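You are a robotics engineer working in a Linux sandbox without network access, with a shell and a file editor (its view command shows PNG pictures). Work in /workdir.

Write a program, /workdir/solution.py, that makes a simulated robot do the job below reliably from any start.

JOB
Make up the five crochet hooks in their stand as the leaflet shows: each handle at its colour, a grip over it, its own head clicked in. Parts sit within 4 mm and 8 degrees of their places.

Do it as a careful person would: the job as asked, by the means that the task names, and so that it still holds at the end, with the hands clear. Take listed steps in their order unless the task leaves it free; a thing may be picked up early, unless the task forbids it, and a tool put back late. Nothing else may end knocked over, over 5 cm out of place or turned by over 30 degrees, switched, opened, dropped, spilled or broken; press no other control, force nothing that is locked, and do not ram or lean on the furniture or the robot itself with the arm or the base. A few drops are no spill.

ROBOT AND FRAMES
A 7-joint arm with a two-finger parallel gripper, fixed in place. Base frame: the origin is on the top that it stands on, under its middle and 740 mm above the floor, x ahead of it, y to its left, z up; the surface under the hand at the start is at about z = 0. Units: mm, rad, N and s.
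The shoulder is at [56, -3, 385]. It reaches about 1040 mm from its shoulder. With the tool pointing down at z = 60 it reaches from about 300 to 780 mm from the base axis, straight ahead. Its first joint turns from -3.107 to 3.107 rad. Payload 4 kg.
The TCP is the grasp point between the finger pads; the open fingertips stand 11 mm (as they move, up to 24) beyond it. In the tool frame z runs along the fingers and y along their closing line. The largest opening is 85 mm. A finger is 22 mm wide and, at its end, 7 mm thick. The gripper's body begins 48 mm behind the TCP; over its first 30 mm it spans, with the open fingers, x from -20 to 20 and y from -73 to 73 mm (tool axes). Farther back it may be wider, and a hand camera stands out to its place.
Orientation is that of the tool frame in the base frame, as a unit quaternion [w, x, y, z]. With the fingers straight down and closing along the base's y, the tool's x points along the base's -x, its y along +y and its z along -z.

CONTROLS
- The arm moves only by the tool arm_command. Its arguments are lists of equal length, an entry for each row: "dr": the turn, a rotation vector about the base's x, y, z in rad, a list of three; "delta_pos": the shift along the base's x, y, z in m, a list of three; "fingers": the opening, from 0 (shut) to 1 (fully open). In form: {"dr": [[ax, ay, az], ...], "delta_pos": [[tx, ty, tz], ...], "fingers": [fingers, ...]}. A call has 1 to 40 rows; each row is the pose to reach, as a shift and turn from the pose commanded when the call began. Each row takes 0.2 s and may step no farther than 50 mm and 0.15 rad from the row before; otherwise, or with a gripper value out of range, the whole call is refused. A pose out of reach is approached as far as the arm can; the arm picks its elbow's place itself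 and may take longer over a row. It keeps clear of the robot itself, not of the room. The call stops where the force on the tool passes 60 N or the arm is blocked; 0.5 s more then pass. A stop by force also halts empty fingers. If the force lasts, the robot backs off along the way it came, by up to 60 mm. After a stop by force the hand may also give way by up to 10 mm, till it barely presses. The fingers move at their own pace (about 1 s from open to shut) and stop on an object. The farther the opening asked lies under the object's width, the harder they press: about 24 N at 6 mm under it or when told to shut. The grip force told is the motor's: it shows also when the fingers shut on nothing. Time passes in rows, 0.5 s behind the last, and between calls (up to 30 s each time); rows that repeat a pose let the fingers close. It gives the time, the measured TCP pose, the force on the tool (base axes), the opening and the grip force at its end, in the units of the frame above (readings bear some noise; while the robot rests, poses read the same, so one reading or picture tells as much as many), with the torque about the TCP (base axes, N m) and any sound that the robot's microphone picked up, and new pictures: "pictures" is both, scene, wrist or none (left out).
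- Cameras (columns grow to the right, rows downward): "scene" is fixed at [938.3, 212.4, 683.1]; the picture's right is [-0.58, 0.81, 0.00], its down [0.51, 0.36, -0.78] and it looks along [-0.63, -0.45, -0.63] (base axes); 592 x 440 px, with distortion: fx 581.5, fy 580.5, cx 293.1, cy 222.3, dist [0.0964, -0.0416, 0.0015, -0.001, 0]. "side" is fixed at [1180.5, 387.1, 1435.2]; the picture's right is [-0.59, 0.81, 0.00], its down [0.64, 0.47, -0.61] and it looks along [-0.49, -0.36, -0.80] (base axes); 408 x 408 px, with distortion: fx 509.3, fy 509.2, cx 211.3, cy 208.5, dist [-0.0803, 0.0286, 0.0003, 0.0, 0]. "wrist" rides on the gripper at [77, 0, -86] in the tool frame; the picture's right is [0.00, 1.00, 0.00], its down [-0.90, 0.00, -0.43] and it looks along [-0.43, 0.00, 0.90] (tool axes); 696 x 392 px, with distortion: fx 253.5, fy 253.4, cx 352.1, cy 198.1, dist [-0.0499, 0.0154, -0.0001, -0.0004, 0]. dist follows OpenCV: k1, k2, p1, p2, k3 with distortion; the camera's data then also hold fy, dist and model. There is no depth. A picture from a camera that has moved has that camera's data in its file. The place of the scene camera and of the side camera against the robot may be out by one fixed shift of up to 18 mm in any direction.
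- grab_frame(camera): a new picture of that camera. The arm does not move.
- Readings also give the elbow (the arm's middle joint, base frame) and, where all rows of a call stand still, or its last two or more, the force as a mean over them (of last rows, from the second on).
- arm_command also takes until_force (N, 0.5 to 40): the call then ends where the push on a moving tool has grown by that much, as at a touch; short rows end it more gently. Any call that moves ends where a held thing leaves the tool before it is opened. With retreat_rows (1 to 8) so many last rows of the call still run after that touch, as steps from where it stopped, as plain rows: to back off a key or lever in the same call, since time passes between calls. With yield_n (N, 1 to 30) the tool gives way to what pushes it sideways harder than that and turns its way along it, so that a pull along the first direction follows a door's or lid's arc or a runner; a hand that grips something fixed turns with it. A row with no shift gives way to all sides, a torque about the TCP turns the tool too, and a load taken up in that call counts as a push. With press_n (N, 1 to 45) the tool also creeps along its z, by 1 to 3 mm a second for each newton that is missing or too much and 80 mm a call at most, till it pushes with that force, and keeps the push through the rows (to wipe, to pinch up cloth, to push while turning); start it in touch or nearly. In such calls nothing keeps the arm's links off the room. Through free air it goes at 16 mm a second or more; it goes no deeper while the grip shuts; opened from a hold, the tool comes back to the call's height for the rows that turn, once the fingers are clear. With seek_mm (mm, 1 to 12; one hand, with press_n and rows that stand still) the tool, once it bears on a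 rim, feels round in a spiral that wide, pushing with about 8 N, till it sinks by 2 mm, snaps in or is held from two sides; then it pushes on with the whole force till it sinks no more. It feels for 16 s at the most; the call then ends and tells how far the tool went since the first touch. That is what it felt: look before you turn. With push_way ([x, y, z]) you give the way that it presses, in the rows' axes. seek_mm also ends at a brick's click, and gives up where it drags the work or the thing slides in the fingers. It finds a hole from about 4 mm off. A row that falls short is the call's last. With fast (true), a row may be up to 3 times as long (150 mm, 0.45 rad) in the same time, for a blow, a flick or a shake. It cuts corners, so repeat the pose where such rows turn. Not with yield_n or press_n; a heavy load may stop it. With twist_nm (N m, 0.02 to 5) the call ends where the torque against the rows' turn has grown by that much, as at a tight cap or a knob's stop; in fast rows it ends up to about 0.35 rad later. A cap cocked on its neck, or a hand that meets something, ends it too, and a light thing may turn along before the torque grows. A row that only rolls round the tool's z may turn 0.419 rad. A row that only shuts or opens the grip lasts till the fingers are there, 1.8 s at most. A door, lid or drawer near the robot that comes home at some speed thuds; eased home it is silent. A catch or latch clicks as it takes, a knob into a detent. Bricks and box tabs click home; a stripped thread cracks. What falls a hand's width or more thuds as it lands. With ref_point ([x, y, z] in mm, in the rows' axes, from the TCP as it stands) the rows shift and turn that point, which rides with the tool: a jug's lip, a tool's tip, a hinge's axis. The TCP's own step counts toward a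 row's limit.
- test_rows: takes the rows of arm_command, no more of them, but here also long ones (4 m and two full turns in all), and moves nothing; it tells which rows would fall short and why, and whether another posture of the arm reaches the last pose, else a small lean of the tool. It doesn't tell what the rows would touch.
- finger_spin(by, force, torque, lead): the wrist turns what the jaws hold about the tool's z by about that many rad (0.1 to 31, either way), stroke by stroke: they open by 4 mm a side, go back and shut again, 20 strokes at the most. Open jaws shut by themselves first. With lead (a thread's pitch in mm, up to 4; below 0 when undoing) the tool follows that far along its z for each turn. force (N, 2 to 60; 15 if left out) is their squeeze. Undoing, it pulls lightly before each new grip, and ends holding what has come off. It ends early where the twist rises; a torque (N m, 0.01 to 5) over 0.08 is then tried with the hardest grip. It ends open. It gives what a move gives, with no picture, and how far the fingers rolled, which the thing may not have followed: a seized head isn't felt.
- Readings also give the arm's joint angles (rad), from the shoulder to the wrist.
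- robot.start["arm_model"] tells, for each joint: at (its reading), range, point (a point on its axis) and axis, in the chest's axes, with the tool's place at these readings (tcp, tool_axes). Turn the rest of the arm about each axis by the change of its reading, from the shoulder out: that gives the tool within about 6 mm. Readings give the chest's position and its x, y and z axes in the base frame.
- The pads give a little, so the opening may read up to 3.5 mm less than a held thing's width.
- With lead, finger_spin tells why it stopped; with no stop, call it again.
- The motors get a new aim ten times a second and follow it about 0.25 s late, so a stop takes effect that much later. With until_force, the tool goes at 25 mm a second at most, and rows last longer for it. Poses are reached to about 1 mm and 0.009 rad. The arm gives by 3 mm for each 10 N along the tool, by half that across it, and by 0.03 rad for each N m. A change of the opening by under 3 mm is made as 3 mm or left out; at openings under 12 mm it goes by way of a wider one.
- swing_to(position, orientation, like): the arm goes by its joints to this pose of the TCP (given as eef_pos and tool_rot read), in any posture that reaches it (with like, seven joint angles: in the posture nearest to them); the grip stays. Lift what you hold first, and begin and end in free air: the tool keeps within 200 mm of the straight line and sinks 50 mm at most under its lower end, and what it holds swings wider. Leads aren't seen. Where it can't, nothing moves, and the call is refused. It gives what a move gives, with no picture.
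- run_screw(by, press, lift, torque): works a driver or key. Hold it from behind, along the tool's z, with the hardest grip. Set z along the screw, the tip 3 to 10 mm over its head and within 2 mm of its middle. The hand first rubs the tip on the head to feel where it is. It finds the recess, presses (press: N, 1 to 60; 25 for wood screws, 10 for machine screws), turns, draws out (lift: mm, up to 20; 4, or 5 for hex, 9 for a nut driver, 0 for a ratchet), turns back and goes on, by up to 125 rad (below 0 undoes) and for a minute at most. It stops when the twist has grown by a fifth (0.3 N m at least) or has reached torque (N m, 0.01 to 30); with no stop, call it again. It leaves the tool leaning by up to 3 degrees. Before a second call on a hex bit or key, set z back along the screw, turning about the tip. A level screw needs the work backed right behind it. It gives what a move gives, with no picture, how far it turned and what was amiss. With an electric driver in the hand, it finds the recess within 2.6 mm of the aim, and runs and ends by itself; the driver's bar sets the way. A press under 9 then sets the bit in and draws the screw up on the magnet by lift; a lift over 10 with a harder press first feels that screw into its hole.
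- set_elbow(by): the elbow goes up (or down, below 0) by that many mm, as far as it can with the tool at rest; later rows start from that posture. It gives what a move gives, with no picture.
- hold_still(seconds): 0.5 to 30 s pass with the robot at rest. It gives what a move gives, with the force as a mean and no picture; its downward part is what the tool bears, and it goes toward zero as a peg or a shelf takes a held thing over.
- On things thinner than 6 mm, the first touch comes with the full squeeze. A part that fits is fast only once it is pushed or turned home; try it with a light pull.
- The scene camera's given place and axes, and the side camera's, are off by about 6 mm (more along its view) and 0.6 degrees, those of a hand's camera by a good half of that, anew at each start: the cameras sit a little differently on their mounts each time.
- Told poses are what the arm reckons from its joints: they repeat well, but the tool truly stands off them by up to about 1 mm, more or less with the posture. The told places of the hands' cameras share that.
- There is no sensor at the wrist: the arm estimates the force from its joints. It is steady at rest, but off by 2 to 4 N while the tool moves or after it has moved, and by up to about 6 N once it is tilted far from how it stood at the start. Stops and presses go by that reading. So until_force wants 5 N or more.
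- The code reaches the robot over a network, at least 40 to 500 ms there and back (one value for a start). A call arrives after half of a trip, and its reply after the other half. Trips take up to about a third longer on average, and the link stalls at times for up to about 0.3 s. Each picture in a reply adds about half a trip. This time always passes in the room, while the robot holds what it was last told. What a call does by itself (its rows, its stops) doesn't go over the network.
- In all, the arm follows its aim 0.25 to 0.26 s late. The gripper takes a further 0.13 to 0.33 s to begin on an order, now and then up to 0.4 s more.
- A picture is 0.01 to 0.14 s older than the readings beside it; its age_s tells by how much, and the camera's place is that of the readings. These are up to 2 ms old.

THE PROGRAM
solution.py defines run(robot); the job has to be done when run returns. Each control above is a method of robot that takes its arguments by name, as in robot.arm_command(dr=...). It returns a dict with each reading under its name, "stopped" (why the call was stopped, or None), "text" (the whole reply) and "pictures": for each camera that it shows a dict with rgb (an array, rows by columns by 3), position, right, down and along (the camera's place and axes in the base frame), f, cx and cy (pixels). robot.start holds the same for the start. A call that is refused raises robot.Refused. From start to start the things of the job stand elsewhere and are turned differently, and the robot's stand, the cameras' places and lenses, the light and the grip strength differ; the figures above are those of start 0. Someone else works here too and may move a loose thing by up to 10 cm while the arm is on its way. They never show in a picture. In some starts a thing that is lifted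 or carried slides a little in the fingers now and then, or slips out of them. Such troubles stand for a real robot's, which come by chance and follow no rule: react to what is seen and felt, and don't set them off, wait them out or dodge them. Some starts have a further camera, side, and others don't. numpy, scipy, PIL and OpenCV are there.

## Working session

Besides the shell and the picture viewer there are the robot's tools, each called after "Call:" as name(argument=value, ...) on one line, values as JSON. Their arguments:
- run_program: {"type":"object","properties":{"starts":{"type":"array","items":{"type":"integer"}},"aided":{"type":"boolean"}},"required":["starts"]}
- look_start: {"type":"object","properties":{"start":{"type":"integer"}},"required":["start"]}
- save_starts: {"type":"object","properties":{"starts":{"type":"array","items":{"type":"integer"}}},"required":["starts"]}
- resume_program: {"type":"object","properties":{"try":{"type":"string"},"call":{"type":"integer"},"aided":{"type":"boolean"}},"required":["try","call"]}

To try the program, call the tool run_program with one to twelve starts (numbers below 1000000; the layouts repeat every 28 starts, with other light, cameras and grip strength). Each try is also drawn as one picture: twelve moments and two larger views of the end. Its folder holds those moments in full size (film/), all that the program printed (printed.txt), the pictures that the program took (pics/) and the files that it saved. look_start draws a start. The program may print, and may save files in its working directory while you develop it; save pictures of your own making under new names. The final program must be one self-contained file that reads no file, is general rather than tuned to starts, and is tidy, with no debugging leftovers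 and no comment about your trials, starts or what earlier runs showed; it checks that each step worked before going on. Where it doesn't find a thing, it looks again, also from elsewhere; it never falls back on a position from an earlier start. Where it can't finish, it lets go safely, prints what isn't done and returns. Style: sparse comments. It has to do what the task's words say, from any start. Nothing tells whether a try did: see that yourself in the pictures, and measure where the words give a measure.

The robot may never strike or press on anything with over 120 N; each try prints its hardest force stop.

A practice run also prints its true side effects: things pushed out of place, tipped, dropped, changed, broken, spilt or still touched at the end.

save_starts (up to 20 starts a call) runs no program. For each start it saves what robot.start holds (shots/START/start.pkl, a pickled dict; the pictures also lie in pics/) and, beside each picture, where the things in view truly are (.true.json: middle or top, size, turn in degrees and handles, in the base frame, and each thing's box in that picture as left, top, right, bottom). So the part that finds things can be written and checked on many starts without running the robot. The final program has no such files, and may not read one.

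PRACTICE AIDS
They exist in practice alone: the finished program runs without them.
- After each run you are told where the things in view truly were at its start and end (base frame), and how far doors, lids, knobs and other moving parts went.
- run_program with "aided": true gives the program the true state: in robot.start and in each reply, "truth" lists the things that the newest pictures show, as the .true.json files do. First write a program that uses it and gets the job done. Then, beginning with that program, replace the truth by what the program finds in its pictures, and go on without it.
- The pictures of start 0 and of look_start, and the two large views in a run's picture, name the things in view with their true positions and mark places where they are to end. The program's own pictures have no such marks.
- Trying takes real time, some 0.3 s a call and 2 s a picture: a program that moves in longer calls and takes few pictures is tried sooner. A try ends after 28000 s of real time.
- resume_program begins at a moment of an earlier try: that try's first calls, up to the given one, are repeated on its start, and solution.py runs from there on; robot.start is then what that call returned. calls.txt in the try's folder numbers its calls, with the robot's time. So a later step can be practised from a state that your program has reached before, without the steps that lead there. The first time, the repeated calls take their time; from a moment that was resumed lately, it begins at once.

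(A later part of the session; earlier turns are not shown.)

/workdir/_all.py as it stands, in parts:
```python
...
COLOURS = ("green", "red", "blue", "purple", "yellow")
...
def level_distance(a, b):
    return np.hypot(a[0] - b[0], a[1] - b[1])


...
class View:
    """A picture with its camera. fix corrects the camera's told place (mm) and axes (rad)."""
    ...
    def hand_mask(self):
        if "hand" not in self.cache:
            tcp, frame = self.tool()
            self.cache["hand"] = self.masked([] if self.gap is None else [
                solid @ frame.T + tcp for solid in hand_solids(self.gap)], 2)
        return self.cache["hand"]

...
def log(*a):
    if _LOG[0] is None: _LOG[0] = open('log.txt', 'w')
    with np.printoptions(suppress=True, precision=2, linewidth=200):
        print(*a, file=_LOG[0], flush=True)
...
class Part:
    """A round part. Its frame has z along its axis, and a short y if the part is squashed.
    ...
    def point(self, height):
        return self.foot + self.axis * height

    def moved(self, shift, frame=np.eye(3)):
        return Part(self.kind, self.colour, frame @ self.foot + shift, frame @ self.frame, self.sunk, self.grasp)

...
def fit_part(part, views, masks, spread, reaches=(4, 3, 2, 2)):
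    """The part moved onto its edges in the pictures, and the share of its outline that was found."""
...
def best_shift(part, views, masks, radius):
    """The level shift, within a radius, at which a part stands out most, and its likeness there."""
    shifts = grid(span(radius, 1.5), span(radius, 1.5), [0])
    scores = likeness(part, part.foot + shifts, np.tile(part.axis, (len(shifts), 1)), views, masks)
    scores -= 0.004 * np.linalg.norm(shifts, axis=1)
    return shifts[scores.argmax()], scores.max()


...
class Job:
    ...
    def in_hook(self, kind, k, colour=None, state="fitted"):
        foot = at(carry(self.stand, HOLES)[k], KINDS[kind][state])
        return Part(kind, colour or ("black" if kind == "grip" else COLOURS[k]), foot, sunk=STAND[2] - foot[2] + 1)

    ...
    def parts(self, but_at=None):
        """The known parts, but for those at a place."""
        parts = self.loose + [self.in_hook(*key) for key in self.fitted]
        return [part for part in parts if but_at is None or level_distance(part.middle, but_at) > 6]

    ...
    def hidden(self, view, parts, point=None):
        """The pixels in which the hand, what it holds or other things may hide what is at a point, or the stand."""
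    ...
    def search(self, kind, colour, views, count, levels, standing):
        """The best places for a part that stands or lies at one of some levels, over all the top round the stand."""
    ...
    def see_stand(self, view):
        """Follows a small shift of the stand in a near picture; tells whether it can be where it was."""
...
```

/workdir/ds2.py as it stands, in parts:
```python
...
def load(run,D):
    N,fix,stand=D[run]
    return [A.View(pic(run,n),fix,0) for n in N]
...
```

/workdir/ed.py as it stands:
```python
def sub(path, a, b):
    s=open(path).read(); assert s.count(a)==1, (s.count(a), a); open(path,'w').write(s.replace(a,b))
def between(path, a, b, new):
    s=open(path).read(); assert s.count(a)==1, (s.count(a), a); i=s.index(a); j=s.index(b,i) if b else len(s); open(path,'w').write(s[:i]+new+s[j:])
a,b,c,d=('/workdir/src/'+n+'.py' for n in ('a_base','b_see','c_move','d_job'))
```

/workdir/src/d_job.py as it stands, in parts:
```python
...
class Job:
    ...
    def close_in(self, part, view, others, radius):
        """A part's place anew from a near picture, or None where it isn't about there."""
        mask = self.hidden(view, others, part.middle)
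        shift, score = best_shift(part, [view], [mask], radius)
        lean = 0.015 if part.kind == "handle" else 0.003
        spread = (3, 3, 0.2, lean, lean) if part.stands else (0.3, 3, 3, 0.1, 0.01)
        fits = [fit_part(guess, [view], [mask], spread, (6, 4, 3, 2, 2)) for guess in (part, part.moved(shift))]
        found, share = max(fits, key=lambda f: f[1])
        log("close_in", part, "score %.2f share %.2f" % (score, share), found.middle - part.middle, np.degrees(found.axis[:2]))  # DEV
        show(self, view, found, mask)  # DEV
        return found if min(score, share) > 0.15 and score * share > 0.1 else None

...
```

```bash
cd /workdir && cat sv.py vv.py; ls runs/045_start202 | head -30; cat src/dev.py
```

```text
"""sv.py RUN:VIEW ... : crops of the held part with its assumed outline"""
import sys,pickle,numpy as np,cv2,mk
from PIL import Image
A=mk.load(); ims=[]
for a in sys.argv[1:]:
    r,n=a.split(':'); v=pickle.load(open(f'runs/{r}/view{int(n):03d}.pkl','rb'))
    view=A.View(v['pic'],v['fix'],v['gap']); part=A.Part(*v['held']).moved(*view.tool())
    c=view.project(part.middle); s=4; hx,hy=40,70
    x0,y0=int(c[0])-hx,int(c[1])-hy
    im=cv2.copyMakeBorder(np.asarray(v['pic']['rgb'],np.uint8),100,100,100,100,cv2.BORDER_CONSTANT)[y0+100:y0+100+2*hy,x0+100:x0+100+2*hx]
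    im=(255*(im/255)**0.7).astype(np.uint8)
    im=cv2.resize(im,None,fx=s,fy=s,interpolation=cv2.INTER_CUBIC)
    for h,rad in part.profile:
        t=np.linspace(0,2*np.pi,16,endpoint=False)
        for p in view.project(part.point(h)+rad*(np.cos(t)[:,None]*part.frame[:,0]+np.sin(t)[:,None]*part.frame[:,1])):
            q=(p-(x0,y0)+0.5)*s-0.5; cv2.circle(im,tuple(np.round(q*16).astype(int).tolist()),14,(0,255,255),-1,cv2.LINE_AA,4)
    cv2.putText(im,a[-3:],(4,16),0,0.6,(255,0,255),2); ims.append(im)
while len(ims)%4: ims.append(0*ims[0])
Image.fromarray(np.vstack([np.hstack(ims[i:i+4]) for i in range(0,len(ims),4)])).save('v/m.png')
import sys,pickle,numpy as np
from PIL import Image
ims=[]
for a in sys.argv[1:]:
    r,n=a.split(':'); v=pickle.load(open(f'runs/{r}/view{int(n):03d}.pkl','rb'))
    ims.append(np.asarray(v['pic']['rgb'],np.uint8))
while len(ims)%2: ims.append(0*ims[0])
Image.fromarray(np.vstack([np.hstack(ims[i:i+2]) for i in range(0,len(ims),2)])).save('v/m.png')
calls.txt
film
film.png
log.txt
pics
printed.txt
show001_v010.jpg
show002_v011.jpg
show003_v014.jpg
show004_v015.jpg
show005_v016.jpg
show006_v019.jpg
show007_v020.jpg
show008_v021.jpg
show009_v024.jpg
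show010_v025.jpg
show011_v026.jpg
show012_v029.jpg
show013_v030.jpg
show014_v031.jpg
show015_v034.jpg
show016_v035.jpg
show017_v036.jpg
show018_v038.jpg
show019_v041.jpg
show020_v043.jpg
show021_v045.jpg
show022_v053.jpg
show023_v053.jpg
show024_v054.jpg
import pickle, time
_LOG = [None]
def log(*a):
    if _LOG[0] is None: _LOG[0] = open('log.txt', 'w')
    with np.printoptions(suppress=True, precision=2, linewidth=200):
        print(*a, file=_LOG[0], flush=True)
def trace(tag, a, b, L):
    extra = {k: v for k, v in L.items() if not k.startswith('stopped') and k not in ('mean force','text','t','eef_pos','tool_rot','force','ft_torque','finger_gap','gripper_force','joint angles','elbow','chest position','chest axes','truth','pictures',"joints allow a turn about the tool's z of")}
    log('   .', L['t'], tag, a, b if len(b) else '', '->', L['eef_pos'], (L['stopped'] or '')[:200], 'F', L['force'], 'gap', L['finger_gap'], extra or '', 'q', np.round(L['joint angles'], 2))
def keep(name, obj):
    pickle.dump(obj, open(name + '.pkl', 'wb'))
_N = [0]
def keepview(job):
    _N[0] += 1
    r = job.arm.reply
    pickle.dump(dict(pic=dict(r['pictures']['wrist']), gap=r['finger_gap'], fix=job.fix, t=r['t'], stand=job.stand, truth=r.get('truth'),
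                     held=job.held and (job.held.kind, job.held.colour, job.held.foot, job.held.frame), fitted=set(job.fitted)), open('view%03d.pkl' % _N[0], 'wb'))
    log('VIEW', _N[0])
_S = [0]
def show(job, view, part, mask, half=50, scale=4):
    _S[0] += 1
    cx, cy = np.clip(np.round(view.project(part.middle)), 0, (696, 392)).astype(int); x0, y0 = cx - half, cy - half
    rgb = 255 * (view.rgb / 255) ** 0.75
    rgb[cv2.morphologyEx(mask, cv2.MORPH_GRADIENT, np.ones((2, 2))) > 0] *= (0.7, 1.2, 1.2)
    im = cv2.copyMakeBorder(rgb, half, half, half, half, cv2.BORDER_CONSTANT)[cy:cy + 2 * half, cx:cx + 2 * half]
    im = np.clip(cv2.resize(im, None, fx=scale, fy=scale, interpolation=cv2.INTER_CUBIC), 0, 255).astype(np.uint8)
    for _, o, *_ in part.sights(view, mask, None):
        for p in view.project(part.placed(o[:, 0])):
            q = (p - (x0, y0) + 0.5) * scale - 0.5
            if abs(q).max() < 5000: cv2.circle(im, tuple(np.round(q * 16).astype(int).tolist()), 12, (255, 255, 255), -1, cv2.LINE_AA, 4)
    cv2.imwrite('show%03d_v%03d.jpg' % (_S[0], _N[0]), im[..., ::-1])
```

```bash
cd /workdir && cat src/b_see.py
```

```text
# ---------------------------------------------------------------- fitting outlines to edges
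# An outline is an array of marks. Each mark is a point, a point a hair farther along, and one a hair outside.

HAIR = 0.1


def marks(points, along, outward):
    points = np.asarray(points, float)
    return np.stack([points, points + HAIR * np.asarray(along), points + HAIR * np.asarray(outward)], 1)


def facing(pixels):
    """The outward normals of marks that are given as pixels."""
    normals = unit(pixels[:, 1] - pixels[:, 0])[:, ::-1] * (1, -1)
    return normals * np.sign(np.sum(normals * (pixels[:, 2] - pixels[:, 0]), 1, keepdims=True))


def snap(view, pixels, tint, hidden, reach):
    """For each mark the nearby edge where the tint ends: its pixel, the normal, and a weight from 0 to 1."""
    normals, steps = facing(pixels), span(reach + 2, 0.5)
    line = pixels[:, :1] + normals[:, None] * steps[:, None]
    light, inside = sample(view.light, line), sample(tint, line)
    change = np.linalg.norm(light[:, 6:-2] - light[:, 2:-6] + light[:, 5:-3] - light[:, 3:-5], axis=2)
    contrast = np.linalg.norm(np.sqrt(light[:, 7:-1]) - np.sqrt(light[:, 1:-7]), axis=2)
    gate = ramp(inside[:, :-8] - inside[:, 8:], 0.05, 0.35)
    gate *= sample(hidden, line[:, 2:-6], 1.0) + sample(hidden, line[:, 6:-2], 1.0) == 0
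    gate[:, 1:-1] *= (change[:, 1:-1] >= change[:, :-2]) & (change[:, 1:-1] >= change[:, 2:])
    worth = np.sqrt(contrast) * gate * np.exp(-0.5 * (steps[4:-4] / (0.8 * reach)) ** 2)
    rows, best = np.arange(len(line)), worth[:, 1:-1].argmax(1) + 1
    before, top, after = (change[rows, best + k] for k in (-1, 0, 1))
    offset = steps[4:-4][best] + 0.25 * (after - before) / np.maximum(2 * top - before - after, 1e-6)
    weight = gate[rows, best] * ramp(contrast[rows, best], 0.02, 0.2)
    return pixels[:, 0] + normals * np.clip(offset, -reach, reach)[:, None], normals, weight


def settle(sights, guess, spread, reaches, home=None):
    """Moves the unknowns until outlines lie on edges; gives them, and the share of open marks that found one.

    sights(unknowns) lists (view, outline, tint, hidden, draw), where draw(unknowns, points) gives pixels.
    """
    x, spread = np.array(guess, float), np.array(spread, float)
    home = x.copy() if home is None else home
    for reach in reaches:
        matches, count = [], 0
        for view, outline, tint, hidden, draw in sights(x):
            if len(outline):
                pixels = draw(x, outline)
                edge, normals, weight = snap(view, pixels, tint, hidden, reach)
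                count += np.sum(sample(hidden, pixels[:, 0], 1.0) == 0)
                matches.append([draw] + [a[weight > 0] for a in (outline[:, 0], edge, normals, weight)])
        weights = np.concatenate([m[4] for m in matches] + [np.zeros(0)])
        if not len(weights):
            return x, 0.0

        def errors(x):
            return np.concatenate([np.sum((draw(x, points) - edge) * normals, 1)
                                   for draw, points, edge, normals, _ in matches])

        error = errors(x)
        slopes = np.stack([errors(x + nudge) - error for nudge in np.diag(0.01 * spread)], 1) * 100
        step = np.zeros(len(x))
        for _ in range(6):
            trust = weights / (1 + ((error + slopes @ step) / (0.3 * reach)) ** 2)
            step = -np.linalg.solve(slopes.T * trust @ slopes + np.eye(len(x)),
                                    slopes.T @ (trust * error) + (x - home) / spread)
        x = x + step * spread
    return x, np.sum((abs(errors(x)) < 0.9) * np.minimum(3 * weights, 1)) / max(count, 10)


# ---------------------------------------------------------------- the stand

STAND, PITCH, RACK_TOP = np.array([135.0, 36.0, 34.0]), 52.0, 22.0
HOLES = np.array([(PITCH * k, 0, STAND[2]) for k in range(-2, 3)])
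LABELS, LABEL = HOLES - (0, 24.0, 0), np.array([18.0, 9.0])
LABEL_RIM = np.r_[grid([-12, -4, 4, 12], [-7, 7], [0]), grid([-14, 14], [0], [0])]


def rectangle(middle, half, step, sides=((1, 0), (-1, 0), (0, 1), (0, -1))):
    outline = [np.zeros((0, 3, 3))]
    for out in np.array([(u, v, 0) for u, v in sides], float):
        along, size = np.cross(UP, out), at(half, 0)
        shares = span(abs(along) @ size - 0.5 * step - 1, step)[:, None]
        outline.append(marks(middle + out * size + shares * along, along, out))
    return np.concatenate(outline)


def stand_score(view, poses, hidden):
    """How much the picture looks like the stand at each pose, from about 0 to 1."""
    def mean(name, points):
        pixels = view.project(carry(poses, points))
        shown = 1 - sample(hidden, pixels, 1.0)
        return (np.sum(sample(view.tint(name), pixels) * shown, -1) + 0.2) / (shown.sum(-1) + 1)

    labels = np.array([mean(colour, LABEL_RIM + label) for colour, label in zip(COLOURS, LABELS)])
    wood = np.r_[grid(span(130, 26), [14, 28], [STAND[2]]), grid(span(130, 52), [-24.5], [STAND[2]]) + (26, 0, 0)]
    return labels.mean(0) * (0.4 + 0.6 * mean("wood", wood[abs(wood[:, 0]) < 131]))


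def labels_seen(view, pose, hidden):
    """The share of the labels that is in sight, and the share of that which has its colour."""
    pixels = view.project(carry(pose, (LABELS[:, None] + LABEL_RIM).reshape(-1, 3))).reshape(5, -1, 2)
    shown = 1 - sample(hidden, pixels, 1.0)
    tints = [sample(view.tint(colour), p) for colour, p in zip(COLOURS, pixels)]
    return shown.mean(), np.sum(tints * shown) / (shown.sum() + 1)


def find_stand(view, hidden, guesses=()):
    """The stand's likeliest pose in one picture, and its score."""
    spots = []
    for k, colour in enumerate(COLOURS[:4]):
        mask = cv2.morphologyEx(np.uint8(view.tint(colour) * (1 - hidden) > 0.4), cv2.MORPH_CLOSE, np.ones((3, 3)))
        _, _, stats, middles = cv2.connectedComponentsWithStats(mask)
        for blob in np.argsort(-stats[1:, 4])[:25] + 1:
            spots.append((k, view.on_plane(middles[blob], STAND[2])[0]))
    poses = list(guesses)
    for (i, a), (j, b) in itertools.combinations(spots, 2):
        if i < j and abs(np.linalg.norm(b - a) / (PITCH * (j - i)) - 1) < 0.25:
            yaw = np.arctan2(b[1] - a[1], b[0] - a[0])
            poses.append(at((a + b) / 2 - about(2, yaw) @ (LABELS[i] + LABELS[j]) / 2, yaw))
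    if not poses:
        return None, 0.0
    poses = np.array(poses)
    for size in (4, 2, 1):
        poses = poses[np.argsort(-stand_score(view, poses, hidden))[:4]]
        poses = (poses[:, None] + grid(span(2, 1), span(2, 1), span(0.02, 0.01)) * size).reshape(-1, 3)
    scores = stand_score(view, poses, hidden)
    return poses[scores.argmax()], scores.max()


def stand_sights(view, pose, hidden, draw):
    eye = (view.place - at(pose, 0)) @ about(2, pose[2])
    sides = [s for s in ((1, 0), (-1, 0), (0, 1), (0, -1)) if eye[:2] @ s < STAND[:2] @ np.abs(s)]
    labels = np.concatenate([rectangle(label, LABEL, 3) for label in LABELS[:4]])
    wood = view.tint("wood")
    return [(view, rectangle(STAND * UP, STAND - 0.25, 5, sides), wood, hidden, draw),
            (view, labels, 1 - wood, hidden, draw)]


def fit_stand(views, pose, masks):
    def drawer(view):
        return lambda x, points: view.project(points @ about(2, x[2]).T + at(x, 0))

    def sights(x):
        return [s for view, mask in zip(views, masks) for s in stand_sights(view, x, mask, drawer(view))]

    return settle(sights, pose, (5, 5, 0.05), (6, 4, 3, 2))


def calibrate(views, pose):
    """The hand camera's error on its mount, and the stand's pose, from pictures of the stand from several sides."""
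    def drawer(view):
        return lambda x, points: view.refit(x[3:]).project(points @ about(2, x[2]).T + at(x, 0))

    def sights(x):
        return [s for v in views for s in stand_sights(v.refit(x[3:]), x[:3], v.hand_mask(), drawer(v))]

    spread = np.array([20, 20, 0.1] + [4] * 3 + [0.008] * 3)
    home = np.r_[pose, np.zeros(6)]
    seen = []
    for view in views:
        rough, score = find_stand(view.refit(np.zeros(6)), view.hand_mask(), [pose])
        if score > 0.3:
            seen.append((drawer(view), view.project(carry(rough, LABELS[1:4]))))

    def errors(x):
        misses = [(draw(x, LABELS[1:4]) - pixels).ravel() for draw, pixels in seen]
        return np.concatenate(misses + [(x - home) / spread])

    x = least_squares(errors, home, x_scale=spread, loss="soft_l1").x
    x = settle(sights, x, spread, (5, 4, 3, 2, 2), home)[0]
    for view in views:
        view.refit(x[3:])
    return x[3:], x[:3]


# ---------------------------------------------------------------- the parts
# A profile lists (height over the foot, radius) for the length that has the part's own colour. bore is the radius
# of the opening in the top, and seams are the heights of other edges that run round the part. grasps are the heights
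# at which it can be taken; only the first leaves it ready to be fitted.

SHAPES = dict(
    handle=dict(profile=[(18.3, 8), (46, 8), (46.3, 5.5), (85, 5.5), (85.8, 4.9)], bore=3.75, seams=(2.7, 46),
                grasps=(64, 34, 16, 2, 84)),
    grip=dict(profile=[(0, 9.9), (0.8, 10.7), (38.2, 10.7), (39, 9.9)], bore=6.3, seams=(), grasps=(22, 37)),
    head=dict(profile=[(11.8, 7.8), (27.3, 7.8), (33, 1.5)], bore=0, seams=(27,), grasps=(19.5, 31, 8, 52)),
)
# Each part as plain cylinders (from, to, radius), with the head's pin and wire.
BULK = dict(handle=[(0, 46, 8), (46, 86, 5.5)], grip=[(0, 39, 10.8)], head=[(0, 12, 3), (12, 31, 8), (31, 68, 1.5)])


class Part:
    """A round part. Its frame has z along its axis, and a short y if the part is squashed.

    Under the height `sunk` it is hidden in what it stands in. `grasp` numbers the place by which it is taken.
    """

    def __init__(self, kind, colour, foot, frame=np.eye(3), sunk=-1.0, grasp=0):
        self.kind, self.colour, self.foot, self.frame, self.sunk = kind, colour, np.array(foot, float), frame, sunk
        self.profile, self.bore = np.array(SHAPES[kind]["profile"], float), SHAPES[kind]["bore"]
        self.axis, self.top, self.radius = frame[:, 2], self.profile[-1, 0], self.profile[:, 1].max()
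        self.shown = max(sunk, self.profile[0, 0]), self.profile[self.profile[:, 1] > 4][-1, 0]
        self.centre = np.mean(self.shown)
        self.middle, self.stands = self.point(self.centre), self.axis[2] > 0.9
        self.grasp, self.grasp_height = grasp, SHAPES[kind]["grasps"][grasp]
        self.width = 2 * max(radius for low, high, radius in BULK[kind] if low - 9 < self.grasp_height < high + 9)

    def __str__(self):
        return "a grip" if self.kind == "grip" else f"the {self.colour} {self.kind}"

    def point(self, height):
        return self.foot + self.axis * height

    def moved(self, shift, frame=np.eye(3)):
        return Part(self.kind, self.colour, frame @ self.foot + shift, frame @ self.frame, self.sunk, self.grasp)

    def taken_by(self, grasp):
        return Part(self.kind, self.colour, self.foot, self.frame, self.sunk, grasp)

    def solids(self):
        return [self.placed(np.concatenate([circle(h, radius)[::2, 0] for h in (max(low, self.sunk), high)]))
                for low, high, radius in BULK[self.kind]]

    def balls(self):
        return np.array([(*self.point(h), radius) for low, high, radius in BULK[self.kind]
                         for h in np.linspace(low, high, int((high - low) / 10) + 2)])

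    def posts(self):
        if self.axis[2] > 0.98:
            return [(*self.point(high)[:2], radius, self.point(high)[2]) for _, high, radius in BULK[self.kind]]
        return [(x, y, radius, z + radius) for x, y, z, radius in self.balls()]

    def nudged(self, x):
        """The part shifted by x[:3] and turned by x[3:] about its middle, all in its own axes."""
        spin = turn(self.frame @ (x[3], x[4], 0))
        return self.moved(self.middle + self.frame @ x[:3] - spin @ self.middle, spin)

    def pointing(self, axis):
        """The part turned about its middle to lie along an axis."""
        return Part(self.kind, self.colour, self.middle - self.centre * axis, upright(axis))

    def placed(self, points):
        return points @ self.frame.T + self.foot

    def covers(self, points, eye):
        """Whether the lines of sight through points pass through the part; all in its own axes."""
        line = points[:, None] + unit(points - eye)[:, None] * (span(9.5, 0.1) * abs(span(9.5, 0.1)))[:, None]
        radius = np.interp(line[..., 2], *self.profile.T, left=0, right=0) * (line[..., 2] > self.sunk)
        return (np.hypot(line[..., 0], line[..., 1]) < radius).any(1)

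    def outline(self, view):
        """The marks of its silhouette in a picture, in its own axes."""
        eye = np.linalg.solve(self.frame, view.place - self.foot)
        toward, found = np.arctan2(eye[1], eye[0]), []
        for (h0, r0), (h1, r1) in zip(self.profile, self.profile[1:]):
            if h1 - h0 > 2:
                slope, heights = (r1 - r0) / (h1 - h0), np.arange(h0 + 1, h1, 2.0)[:, None]
                touch = (r0 + slope * (eye[2] - h0)) / max(np.hypot(*eye[:2]), 1e-6)
                for side in (-1, 1) if abs(touch) < 1 else ():
                    out = about(2, toward + side * np.arccos(touch))[:, 0]
                    found.append(marks(out * (r0 + slope * (heights - h0)) + heights * UP, UP + slope * out, out))
        found = np.concatenate(found + [circle(h, r) for h, r in self.profile])
        found = found[found[:, 0, 2] > self.sunk + 0.5]
        return found[~self.covers(found[:, 2], eye)]

    def sights(self, view, hidden, draw):
        sights = [(view, self.outline(view), view.tint(self.colour), hidden, draw)]
        if self.bore and unit(view.place - self.point(self.top)) @ self.axis > 0.5:
            sights.append((view, circle(self.top, self.bore), view.tint("deep"), hidden, draw))
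        return sights


def circle(height, radius):
    out = about(2, np.linspace(0, 2 * np.pi, int(3 * radius) + 6, endpoint=False))[..., 0]
    return marks(out * radius + height * UP, np.cross(UP, out), out)


def fit_part(part, views, masks, spread, reaches=(4, 3, 2, 2)):
    """The part moved onto its edges in the pictures, and the share of its outline that was found."""
    def drawer(view):
        return lambda x, points: view.project(part.nudged(x).placed(points))

    def sights(x):
        return [s for view, mask in zip(views, masks) for s in part.nudged(x).sights(view, mask, drawer(view))]

    x, share = settle(sights, np.zeros(5), spread, reaches)
    return part.nudged(x), share


def directions(rise, yaw):
    return (about(2, yaw) @ about(1, -rise))[..., 0]


def along_wire(head, views, masks):
    """A fallen head, turned to where the pictures show its wire as a thin line."""
    rise, yaw = grid(np.arange(-12, 32) * 0.05, np.arange(0, 2 * np.pi, 0.025)).T
    axes = directions(rise, yaw)
    score = -0.3 * np.minimum(abs(rise), 1.9 - rise) - ramp(head.centre * axes[:, 2] - head.middle[2], 3, 9)
    wire = head.middle + axes[:, None] * np.arange(16, 45, 2.0)[:, None]
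    for view, mask in zip(views, masks):
        aside = 2.5 * unit(np.cross(axes, head.middle - view.place))[:, None]
        left, line, right = (sample(view.rgb, view.project(wire + k * aside)).mean(-1) for k in (-1, 0, 1))
        ridge = (abs(2 * line - left - right) - abs(left - right)) / (line + 20)
        score = score + np.mean(ramp(ridge, 0.03, 0.3) * (1 - sample(mask, view.project(wire), 1.0)), 1)
    return head.pointing(axes[score.argmax()])


def fit_fallen(part, views, masks):
    """Like fit_part, for a part that may lie in any way. It is taken to rest flat or upright where that fits."""
    def fit(guess, spread):
        found, share = fit_part(guess, views, masks, spread, (8, 6, 4, 3, 2, 2))
        return found, share * max(best_shift(found, views, masks, 0)[1], 0)

    if part.kind == "head":
        for turning in (0.3, 0.01):
            part = along_wire(fit(part, (3, 3, 3, turning, turning))[0], views, masks)
        part, score = fit(part, (3, 3, 3, 0.001, 0.001))
    else:
        axes = directions(*grid(np.arange(0, 1.6, 0.26), np.arange(0, 2 * np.pi, 0.26)).T)
        guesses = [part] + candidates(part, part.middle + grid(*[span(20, 4)] * 3), axes, views, masks, 1)
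        fits = [fit(guess.pointing(way * guess.axis), (3, 3, 3, 0.2, 0.2)) for guess in guesses for way in (1, -1)]
        part, score = max(fits, key=lambda f: f[1])
        part = part.pointing(-part.axis) if part.kind == "grip" and part.axis[2] < 0 else part
    drop = min(np.array([0, RACK_TOP, STAND[2]]) + part.radius - part.middle[2], key=abs)
    if abs(part.axis[2]) > 0.9:
        rested, rested_score = fit(part.pointing(UP * np.sign(part.axis[2])), (3, 3, 3, 0.001, 0.001))
    elif abs(drop) < 5:
        flat = part.pointing(unit(at(part.axis, 0))).moved(drop * UP)
        rested, rested_score = fit(flat, (0.05, 3, 3, 0.001 if part.kind == "head" else 0.1, 0.0002))
    else:
        return part, score
    log("fallen %.2f rested %.2f" % (score, rested_score), part.middle, part.axis)  # DEV
    return (rested, rested_score) if rested_score > 0.8 * score else (part, score)


def slide_scores(held, view, slides):
    """How well a held part's ends and seams meet the edges in the picture along its middle, for each slide."""
    part = held.moved(*view.tool())
    sight = part.middle - view.place
    across, turns = part.frame[:, 1], span(0.45, 0.002)
    aside = np.array([-3.5, -2.5, 2.5, 3.5] if part.kind == "head" else [-1.5, -0.5, 0.5, 1.5])
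    line = view.place + turn(turns[:, None] * across) @ sight
    pixels = view.project(line[:, None] + aside[:, None] * across)
    light, tint = (sample(image, pixels).mean(1) for image in (view.light, view.tint(part.colour)))
    change = np.linalg.norm(np.gradient(light, axis=0), axis=1)
    contrast = np.linalg.norm(np.roll(light, -3, 0) ** 0.5 - np.roll(light, 3, 0) ** 0.5, axis=1)
    edge = (change / (maximum_filter1d(change, 11) + 1e-6)) ** 2 * ramp(contrast, 0.015, 0.08)
    tint = uniform_filter1d(tint, 7)
    onset = np.roll(tint, -7) - np.roll(tint, 7)

    def sighted(heights, side):
        radii = np.sqrt(np.maximum(np.interp(heights, *part.profile.T) ** 2 - aside[-2:].mean() ** 2, 0))
        points = part.point((slides[:, None] + heights)[..., None]) + side * radii[:, None] * part.frame[:, 0]
        rays = points - view.place
        return np.arctan2(np.cross(sight, rays) @ across, rays @ sight)

    heights = np.minimum(part.profile[:, 0], part.shown[1] + 4)
    corners = np.c_[sighted(heights, 1), sighted(heights, -1)]
    score = (np.interp(corners.min(1), turns, (0.5 + edge) * ramp(onset, 0.05, 0.5))
             + np.interp(corners.max(1), turns, (0.5 + edge) * ramp(-onset, 0.05, 0.5)))
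    seams = sighted(np.array(SHAPES[part.kind]["seams"]), -np.sign(sight @ part.frame[:, 0]))
    return score + 0.7 * np.interp(seams, turns, edge).sum(1)


def slide(held, views):
    """How far a held part has slid up along its axis. Seen end on, a slide doesn't show."""
    if abs(unit(held.middle - CAMERA_AT) @ held.axis) > 0.97:
        return 0.0
    slides = span(18, 0.25)
    score = np.mean([slide_scores(held, view, slides) for view in views], 0)
    best, steady = np.argmax(score - 0.02 * abs(slides)), score[abs(slides) <= 1].max()
    log("slide", slides[best], "%.2f against %.2f" % (score[best], steady))  # DEV
    return slides[best] if score[best] > max(steady + 0.45 + 0.03 * abs(slides[best]), 1.7) else 0.0


def likeness(part, feet, axes, views, masks):
    """For many places of a part, how much it stands out there in the pictures, from about 0 to 1."""
    heights = np.linspace(part.shown[0] + 2, part.shown[1] - 2, 5)
    radii = np.interp(heights, *part.profile.T)[:, None]
    middles = feet[:, None] + axes[:, None] * heights[:, None]
    total, weights = 0, 0.02
    for view, mask in zip(views, masks):
        sight = middles[:, 2:3] - view.place
        distance = np.linalg.norm(sight, axis=2, keepdims=True)
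        side = unit(np.cross(axes[:, None], sight))
        ahead, margin = unit(np.cross(sight, side)), 1.5 + 2.2 * distance / view.focal[0]
        facing_eye = abs(np.sum(axes[:, None] * sight, 2, keepdims=True)) / distance
        end = ahead * (facing_eye * radii.max() + margin + 2 * np.sqrt(1.0001 - facing_eye ** 2))
        wide = side * (np.maximum(radii, facing_eye ** 8 * radii.max()) + margin)
        groups = (np.concatenate([middles + 0.55 * side * radii, middles - 0.55 * side * radii], 1),
                  np.concatenate([middles[:, ::2] + wide[:, ::2], middles[:, ::2] - wide[:, ::2]]
                                 + [middles[:, :1] - end, middles[:, -1:] + end] * 2, 1))
        means, seen = [], 1
        for points in groups:
            pixels = view.project(points)
            shown = 1 - sample(mask, pixels, 1.0)
            means.append(np.sum(sample(view.tint(part.colour), pixels) * shown, 1) / (shown.sum(1) + 1e-3))
            seen = seen * shown.mean(1)
        weight = seen * ramp(distance[:, 0, 0], 900, 0) ** 2
        total, weights = total + weight * (means[0] - means[1]), weights + weight
    return total / weights


def best_shift(part, views, masks, radius):
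    """The level shift, within a radius, at which a part stands out most, and its likeness there."""
    shifts = grid(span(radius, 1.5), span(radius, 1.5), [0])
    scores = likeness(part, part.foot + shifts, np.tile(part.axis, (len(shifts), 1)), views, masks)
    scores -= 0.004 * np.linalg.norm(shifts, axis=1)
    return shifts[scores.argmax()], scores.max()


def upright(axis, across=None):
    """A frame with z along axis, and y level or as near to `across` as can be."""
    across = np.cross(UP, axis + (1e-6, 0, 0)) if across is None else across
    x = unit(np.cross(across, axis))
    return np.stack([x, np.cross(axis, x), axis], 1)


def candidates(part, middles, axes, views, masks, count):
    """The likeliest few poses of a part, with its middle at one of the points and along one of the axes."""
    fits, shown = 0, 0.1
    for view, mask in zip(views, masks):
        pixels = view.project(middles)
        free = 1 - sample(mask, pixels, 1.0)
        fits, shown = fits + free * sample(view.tint(part.colour), pixels), shown + free
    middles = middles[fits > 0.35 * shown]
    middles, axes = np.repeat(middles, len(axes), 0), np.tile(axes, (len(middles), 1))
    feet = middles - part.centre * axes
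    scores, found = likeness(part, feet, axes, views, masks), []
    while len(found) < count and len(scores) and scores.max() > 0.25:
        k = scores.argmax()
        found.append(Part(part.kind, part.colour, feet[k], upright(axes[k])))
        scores[np.linalg.norm(middles - middles[k], axis=1) < 17] = 0
    return found


# ---------------------------------------------------------------- the leaflet

LEAN, LEAFLET = np.radians(30), (420.0, 300.0)
# The drawn stands of its six panels: (across, up the sheet) of the left and the right end.
DRAWINGS = np.array([[(-197, 204), (-77, 187)], [(-59, 180), (62, 162)], [(75, 180), (195, 162)],
                     [(-193, 47), (-78, 28)], [(-60, 66), (62, 46)], [(75, 65), (197, 65)]], float)


def leaflet_wedge(pose):
    """The leaflet with its prop."""
    u, s = grid(span(LEAFLET[0] / 2, 30), np.arange(0, LEAFLET[1] + 1, 30)).T
    return carry(pose, np.r_[np.c_[u, s * np.sin(LEAN), s * np.cos(LEAN)], np.c_[u, s * 0.65, 0 * s]])


def leaflet_score(poses, views):
    def on_sheet(drawings, shares, rises):
        u, s = np.concatenate([drawings[:, 0] + k * (drawings[:, 1] - drawings[:, 0]) + (0, rise)
                               for k in shares for rise in rises]).T
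        return carry(poses, np.c_[u, s * np.sin(LEAN), s * np.cos(LEAN)])

    ink = on_sheet(DRAWINGS, (0.07, 0.5, 0.93), (-5, 5))
    paper = np.concatenate([on_sheet(DRAWINGS, (0.2, 0.8), (-23,)), on_sheet(DRAWINGS[[0, 5]], (0.2, 0.8), (26,)),
                            on_sheet(DRAWINGS, (-0.06, 1.06), (0,))], 1)
    total = 0
    for view in views:
        means, seen = [], 1
        for points in (ink, paper):
            pixels = view.project(points)
            shown = 1 - sample(view.hand_mask(), pixels, 1.0)
            means.append(np.sum(sample(view.tint("ink"), pixels) * shown, 1) / (shown.sum(1) + 1))
            seen = np.minimum(seen, shown.mean(1))
        total = total + seen * (means[0] - 1.3 * means[1])
    return total


def find_leaflet(views, poses):
    for size in (4, 2, 1):
        poses = poses[np.argsort(-leaflet_score(poses, views))[:10]]
        poses = (poses[:, None] + grid(span(4, 2), span(4, 2), span(0.02, 0.01)) * size).reshape(-1, 3)
    scores = leaflet_score(poses, views)
    return poses[scores.argmax()], scores.max()


def leaflet_guesses(stand):
    across, back, yaw = grid(span(260, 20), np.arange(50, 300, 14), np.arange(0, 2 * np.pi, 0.11)).T
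    c, s = np.cos(yaw), np.sin(yaw)
    return np.c_[stand[0] + c * across - s * back, stand[1] + s * across + c * back, yaw]
```

```bash
cd /workdir && python3 -c "
from PIL import Image
import glob
fs=['runs/045_start202/show018_v038.jpg','runs/045_start202/show019_v041.jpg']+sorted(glob.glob('runs/045_start230/show*_v038.jpg'))+sorted(glob.glob('runs/045_start230/show*_v040.jpg'))
ims=[Image.open(f) for f in fs]
W=sum(i.width for i in ims); m=Image.new('RGB',(W,ims[0].height)); x=0
for i in ims: m.paste(i,(x,0)); x+=i.width
m.save('v/m.png')
"; grep -h "handle top at" runs/04*/log.txt runs/039*/log.txt runs/037*/log.txt | python3 -c "
import sys,re,numpy as np
v=[]
for l in sys.stdin:
    m=re.search(r'\[(.*)\]',l)
    if m: v.append([float(x) for x in m.group(1).split()])
v=np.array(v); d=np.hypot(v[:,0],v[:,1]); print(len(v),np.percentile(d,[50,75,90,95,99,100])); print(v[d>2].round(1))
"
```

```text
343 [0.52345009 0.75330227 1.0144353  1.28874376 2.60174862 4.18551072]
[[ 2.1 -1.6 39.7]
 [ 2.2 -1.4 39.7]
 [ 1.   2.4 39.7]
 [ 3.6  1.4 39.7]
 [ 4.2  0.4 39.7]
 [-0.6  2.  39.7]]
```

View /workdir/v/m.png

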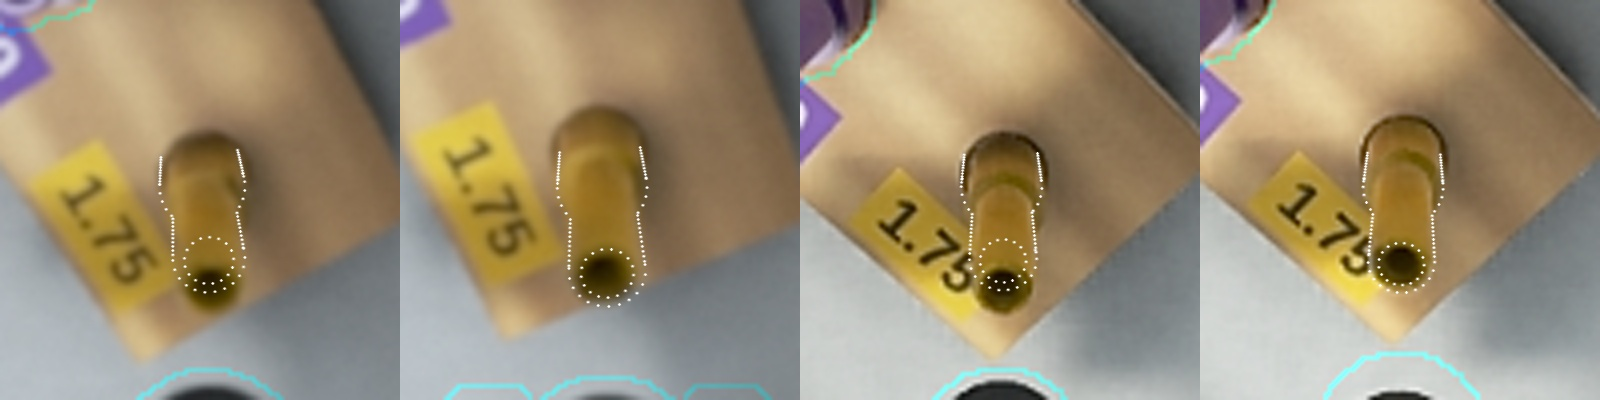

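```bash
cd /workdir && cat > t32.py <<'EOF'
"""replay seat fits for grips: both seeds"""
import sys,re,glob,pickle,numpy as np,mk
from multiprocessing import Pool
A=mk.load()
def items(run):
    L=open(run+'/log.txt').read().split('\n'); v=None; out=[]
    for i,l in enumerate(L):
        if l.startswith('VIEW'): v=int(l.split()[1])
        if l.startswith('handle top at') and 'close_in the' in L[i-1] and 'handle' in L[i-1] and 'None' not in l:
            col=L[i-1].split()[2]; out.append((run,v,col))
    return out
def one(it):
    run,n,col=it
    try: v=pickle.load(open(f'{run}/view{n:03d}.pkl','rb'))
    except Exception: return None
    J=A.Job.__new__(A.Job); J.stand=v['stand']; J.fitted=v['fitted']; J.loose=[]; J.racks={}; J.leaflet=None
    J.held=A.Part(*v['held']); view=A.View(v['pic'],v['fix'],v['gap']); k=A.COLOURS.index(col)
    J.see_stand(view)
    part=J.in_hook('handle',k); others=J.parts(part.foot)
    mask=J.hidden(view,others,part.middle)
    shift,score=A.best_shift(part,[view],[mask],4.5)
    res=[]
    for guess,reaches in ((part,(6,4,3,2,2)),(part.moved(shift),(6,4,3,2,2)),(part,(4,3,2,2)),(part,(3,2,2))):
        f,s=A.fit_part(guess,[view],[mask],(3,3,0.2,0.015,0.015),reaches)
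        res.append((*(f.point(86)-part.point(86))[:2],s))
    return run,n,col,shift[:2],np.array(res)
if __name__=='__main__':
    runs=[r for g in sys.argv[1:] for r in sorted(glob.glob(f'runs/{g}_*'))]
    its=[i for r in runs for i in items(r)]
    with Pool(4) as p: R=[r for r in p.map(one,its) if r]
    pickle.dump(R,open('t32.pkl','wb'))
    np.set_printoptions(precision=2,suppress=True,linewidth=200)
    for run,n,col,sh,res in R:
        if np.hypot(*res[:,:2].T).max()>1.8: print(run[5:],n,col,sh,res.ravel())
    D=np.array([np.hypot(*r[4][:,:2].T) for r in R]); print(len(R)); print(np.percentile(D,[50,90,97,99,100],axis=0))
EOF
python3 t32.py 045 044 043 039 037 036 029 028 2>&1 | tail -50; rm -f log.txt
```

```text
045_start202 38 yellow [3.  1.5] [-0.48 -0.39  0.4   3.57  1.36  0.54 -0.36 -0.56  0.44 -0.4  -0.54  0.46]
045_start230 38 yellow [4.5 0. ] [-0.7   0.35  0.42  4.17  0.36  0.57 -0.73  0.28  0.61 -0.72  0.22  0.65]
045_start230 42 yellow [4.5 0. ] [-0.51  0.96  0.53  2.82  0.34  0.53 -0.56 -0.08  0.63 -0.52 -0.17  0.63]
045_start230 72 green [ 4.5 -3. ] [ 1.38  0.01  0.54  1.84 -0.01  0.69  1.46 -0.05  0.56  0.93  0.12  0.7 ]
044_start146 38 yellow [4.5 0. ] [-0.81  0.39  0.58  4.89  0.82  0.54 -0.81  0.43  0.6  -0.78  0.44  0.57]
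044_start146 56 green [ 4.5 -3. ] [ 0.83  0.26  0.52  6.9  -3.28  0.11  0.81  0.28  0.53  0.8   0.06  0.54]
044_start146 62 red [ 4.5 -3. ] [-0.25 -0.47  0.75  2.12 -1.99  0.56 -0.24 -0.5   0.78 -0.16 -0.57  0.73]
044_start148 62 purple [ 0. -3.] [ 0.41 -0.38  0.73  0.97 -1.56  0.62  0.41 -0.38  0.72  0.4  -0.36  0.71]
044_start176 64 yellow [0.  1.5] [-0.1  -0.98  0.53  0.98  2.35  0.56 -0.07 -0.98  0.54 -0.07 -0.98  0.53]
044_start176 66 yellow [1.5 1.5] [ 0.29 -0.65  0.6  -0.89  2.01  0.6   0.29 -0.75  0.6   0.3  -0.72  0.6 ]
044_start176 68 yellow [1.5 1.5] [ 0.37 -0.56  0.6   0.91  2.61  0.37  0.38 -0.55  0.6   0.39 -0.57  0.6 ]
043_start118 59 green [1.5 0. ] [1.84 0.37 0.51 2.1  0.26 0.48 1.78 0.4  0.49 0.57 0.21 0.6 ]
043_start118 65 red [ 4.5 -3. ] [ 2.11 -1.59  0.67  2.37 -1.81  0.67  1.95 -1.52  0.64  1.43 -1.52  0.66]
043_start118 67 red [ 4.5 -3. ] [ 2.17 -1.31  0.68  2.25 -1.44  0.68  2.23 -1.44  0.68  1.93 -1.35  0.63]
039_start101 64 red [0. 0.] [ 1.54 -1.11  0.48  1.54 -1.11  0.48  1.54 -1.    0.47  1.5  -0.96  0.48]
039_start96 74 blue [-1.5  1.5] [-1.46  1.29  0.72 -1.47  1.31  0.69 -1.31  1.36  0.74 -1.18  0.06  0.89]
037_start1016 90 purple [ 0. -3.] [-0.38 -1.29  0.4  -0.81 -9.11  0.34 -0.08 -0.18  0.4  -0.07 -0.15  0.4 ]
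037_start90 46 yellow [4.5 0. ] [-0.83  0.68  0.42  7.44  1.08  0.4  -0.82  0.68  0.41 -0.53 -0.63  0.47]
037_start92 74 yellow [1.5 1.5] [-0.64  1.95  0.41 -0.73  2.16  0.37 -0.62  2.54  0.43  0.9  -0.44  0.42]
036_start1016 64 yellow [0. 0.] [ 1.39 -1.74  0.57  1.39 -1.74  0.57  1.32 -1.76  0.55  0.64  0.09  0.72]
029_start87 44 yellow [0. 3.] [ 0.46  2.15  0.72  0.51  2.23  0.71  0.46  2.16  0.71 -0.39  0.9   0.7 ]
300
[[0.6  0.59 0.6  0.6 ]
 [1.13 1.29 1.11 1.03]
 [1.67 2.77 1.59 1.31]
 [2.2  4.99 2.21 1.64]
 [2.64 9.15 2.66 2.36]]
```

```bash
cd /workdir && cat > t33.py <<'EOF'
import pickle,numpy as np
R=pickle.load(open('t32.pkl','rb'))
for name,idx,pen in (('old',[0,1],0),('old+pen',[0,1],0.2),('three',[0,1,3],0),('three+pen',[0,1,3],0.2),('two+pen',[1,3],0.2),('two+pen.3',[1,3],0.3),('narrow',[3],0)):
    d=[]
    for r in R:
        res=r[4][idx]; D=np.hypot(*res[:,:2].T); d.append(D[np.argmax(res[:,2]-pen*D/4.5)])
    print(name,np.percentile(d,[50,90,97,99,100]).round(2))
print(np.percentile([r[4][3,2] for r in R],[0,1,5,50]))
EOF
python3 t33.py
cat > t34.py <<'EOF'
"""replay pick-up close_in of standing parts, old rule against new"""
import sys,re,glob,pickle,numpy as np,mk
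from multiprocessing import Pool
A=mk.load()
def items(run):
    L=open(run+'/log.txt').read().split('\n'); out=[]; cur=None
    for l in L:
        m=re.match(r'GRASP (the (\w+) (\w+)|a grip)\s+\[(.*?)\]',l)
        if m:
            kind=m.group(3) or 'grip'; col=m.group(2) or 'black'; mid=np.array(m.group(4).split(),float)
            z={'handle':58.05,'grip':19.5,'head':29.55}[kind]
            cur=[kind,col,mid,[]] if abs(mid[2]-z)<0.7 else None
            if cur: out.append((run,*cur))
        elif l.startswith('GRASP') or l.startswith('closed') or l.startswith('TROUBLE'): cur=None
        elif l.startswith('VIEW') and cur: cur[3].append(int(l.split()[1]))
    return [o for o in out if len(o[4])==2]
def one(it):
    run,kind,col,mid,ns=it; res=[]
    for rule in (0,1):
        part=A.Part(kind,col,(0,0,0)); part=part.moved(mid-part.middle)
        for n,radius in zip(ns,(18,6)):
            try: v=pickle.load(open(f'{run}/view{n:03d}.pkl','rb'))
            except Exception: return None
            view=A.View(v['pic'],v['fix'],v['gap']); mask=view.hand_mask()
            shift,score=A.best_shift(part,[view],[mask],radius)
            lean=0.015 if kind=='handle' else 0.003; spread=(3,3,0.2,lean,lean); wide=(6,4,3,2,2)
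            starts=[(part,wide),(part.moved(shift),wide)] if rule==0 else [(part,(3,2,2)),(part.moved(shift),wide)]
            fits=[A.fit_part(g,[view],[mask],spread,r) for g,r in starts]
            part,share=max(fits,key=lambda f:f[1]-rule*0.2*A.level_distance(f[0].middle,part.middle)/radius)
        res.append((*(part.point(part.grasp_height)-mid)[:2],share))
    return run,ns,kind,col,np.array(res)
if __name__=='__main__':
    runs=[r for g in sys.argv[1:] for r in sorted(glob.glob(f'runs/{g}_*'))]
    its=[i for r in runs for i in items(r)]
    with Pool(4) as p: R=[r for r in p.map(one,its) if r]
    np.set_printoptions(precision=2,suppress=True,linewidth=200)
    D=np.array([np.hypot(*(r[4][0]-r[4][1])[:2]) for r in R])
    for r,d in zip(R,D):
        if d>0.6: print(r[0][5:],*r[1:4],r[4].ravel())
    print(len(R),np.percentile(D,[50,90,97,99,100]))
EOF
python3 t34.py 045 044 043 039 037 036 2>&1 | tail -40; rm -f log.txt
```

```text
old [0.59 1.17 1.89 2.64 4.19]
old+pen [0.59 1.16 1.87 2.64 4.19]
three [0.59 1.09 1.44 2.55 3.82]
three+pen [0.59 1.04 1.32 1.67 2.67]
two+pen [0.59 1.04 1.33 1.64 2.67]
two+pen.3 [0.59 1.04 1.33 1.64 2.67]
narrow [0.6  1.03 1.31 1.64 2.36]
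[0.25       0.43272402 0.53034709 0.72403681]
043_start118 [10, 11] handle purple [ 0.56  0.52  0.67 -0.13  0.27  0.83]
039_start96 [32, 33] handle yellow [ 1.21 -0.25  0.86  0.59 -0.07  0.92]
037_start92 [49, 50] grip black [-2.86  6.52  0.    0.19  0.67  0.  ]
508 [0.   0.03 0.16 0.35 6.59]
```

```bash
cd /workdir && python3 - <<'EOF'
from ed import *
sub(d,'''        fits = [fit_part(guess, [view], [mask], spread, (6, 4, 3, 2, 2)) for guess in (part, part.moved(shift))]
        found, share = max(fits, key=lambda f: f[1])
''','''        fits = [fit_part(guess, [view], [mask], spread, reaches)
                for guess, reaches in ((part, (3, 2, 2)), (part.moved(shift), (6, 4, 3, 2, 2)))]
        found, share = max(fits, key=lambda f: f[1] - 0.2 * level_distance(f[0].middle, part.middle) / radius)
''')
EOF
python3 lint.py; grep -n "close_in(" src/d_job.py; awk '/TROUBLE/{print FILENAME": "$0}' runs/045*/log.txt; grep -n -B28 "TROUBLE" runs/045_start230/log.txt | sed 's/  q \[.*//' | cut -c1-190
```

```text
unused def run
undefined set() 1716 lines
376:    def close_in(self, part, view, others, radius):
411:            found = self.close_in(found, self.look(self.grasp_point(found, frame) + rise * UP), others, radius)
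478:            handle = self.close_in(handle, view, others, 4.5)
480:            grip = self.close_in(self.in_hook("grip", k), view, others, 4.5)
584:        found = self.close_in(part, self.look(arm.p + 50 * UP), self.parts(part.foot), 3)
runs/045_start202/log.txt: TROUBLE a grip does not go into its place
runs/045_start230/log.txt: TROUBLE a grip is not in the hand
378-   . 420.8 move [737.1 246.9  96.5] {'until_force': 14} -> [737.1, 246.9, 98.4]  F [1.2, 0.0, 3.9] gap 20.4
379-HOME grip short -0.1
380-   . 421.7 move [737.1 246.9  98.9]  -> [736.7, 246.7, 98.6]  F [1.6, -0.4, 0.4] gap 20.4
381-   . 422.9 move [737.1 246.9  98.9]  -> [736.8, 246.7, 98.9]  F [1.7, -0.3, 0.4] gap 32.6
382-   . 424.1 move [737.1 246.9 118.9]  -> [737.1, 247.3, 118.6]  F [0.7, -0.9, -0.9] gap 32.6
383-   . 425.6 move [737.1 246.9 168.9]  -> [737.4, 246.3, 168.9]  F [0.6, 1.0, 0.6] gap 32.6
384-VIEW 58
385-close_in a grip score 0.91 share 0.69 [0.47 0.61 0.01] [-0.   -0.01]
386-FITTED grip 2 [0.47 0.61 0.01]
387-   . 429.3 swing [815.6 490.2 155.6] [ 0.51  1.3   0.    0.63 -0.37  0.52  0.53] -> [815.7, 490.9, 155.9]  F [0.3, 0.9, -0.1] gap 32.6
388-GRASP a grip  [824.28 498.83  19.5 ] cost 3.34 tilt 42 opening 38
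389-   . 431.1 move [815.6 490.2 155.6]  -> [815.4, 490.3, 155.8]  F [0.2, 0.9, -0.1] gap 38.1
390-VIEW 59
391-close_in a grip score 0.94 share 0.93 [0.68 0.54 0.03] [-0.35 -0.14]
392-   . 435.5 move [816.3 490.7  75.6] {'until_force': 12} -> [816.7, 490.7, 75.6]  F [0.0, 0.2, -0.2] gap 38.1
393-VIEW 60
394-close_in a grip score 0.90 share 0.93 [-0.27  0.03  0.05] [-0.34 -0.1 ]
395-   . 438.2 move [816.  490.8  35.7] {'until_force': 12} -> [815.8, 490.7, 35.6]  F [0.6, 2.3, 1.1] gap 38.1
396-   . 439.4 move [816.  490.8  35.7]  -> [815.8, 490.7, 35.7]  F [0.8, 2.3, 1.2] gap 19.0
397-   . 440.6 move [816.  490.8  35.7]  -> [815.8, 490.7, 35.7]  F [0.8, 2.3, 1.3] gap 19.0
398-closed 19.0 4.8
399-   . 442.0 move [816.  490.8  60.7]  -> [816.2, 490.6, 61.4]  F [-0.2, 2.2, 0.2] gap 19.0
400-   . 443.4 move [816.  490.8 155.7]  -> [815.8, 490.8, 155.3]  F [1.5, 0.9, 0.1] gap 19.0
401-   . 444.6 move [816.  490.8 200.7]  -> [815.6, 490.8, 200.4]  F [0.4, 1.7, -0.8] gap 19.0
402-   . 448.1 swing [797.1 421.5 157.7] [ 0.57  1.29 -0.01  0.51  0.21  0.88 -0.45] -> [796.2, 425.8, 158.4] the held thing left the tool; the commanded pose is now the measured one F [1.0,
403-   . 449.0 swing [797.1 421.5 157.7] [ 0.57  1.29 -0.01  0.51  0.21  0.88 -0.45] -> [797.2, 421.7, 157.4]  F [1.4, 1.2, 0.1] gap 18.0
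404-   . 452.5 swing [816.1 323.6 200.7] [ 0.64  1.33  0.    0.42  0.72  1.17 -1.38] -> [815.9, 323.5, 201.3]  F [0.2, 0.5, -0.5] gap 18.0
405-   . 453.4 move [816.1 323.6 177.6]  -> [815.6, 323.6, 177.5]  F [1.9, 2.0, -0.9] gap 18.0
406:TROUBLE a grip is not in the hand
```

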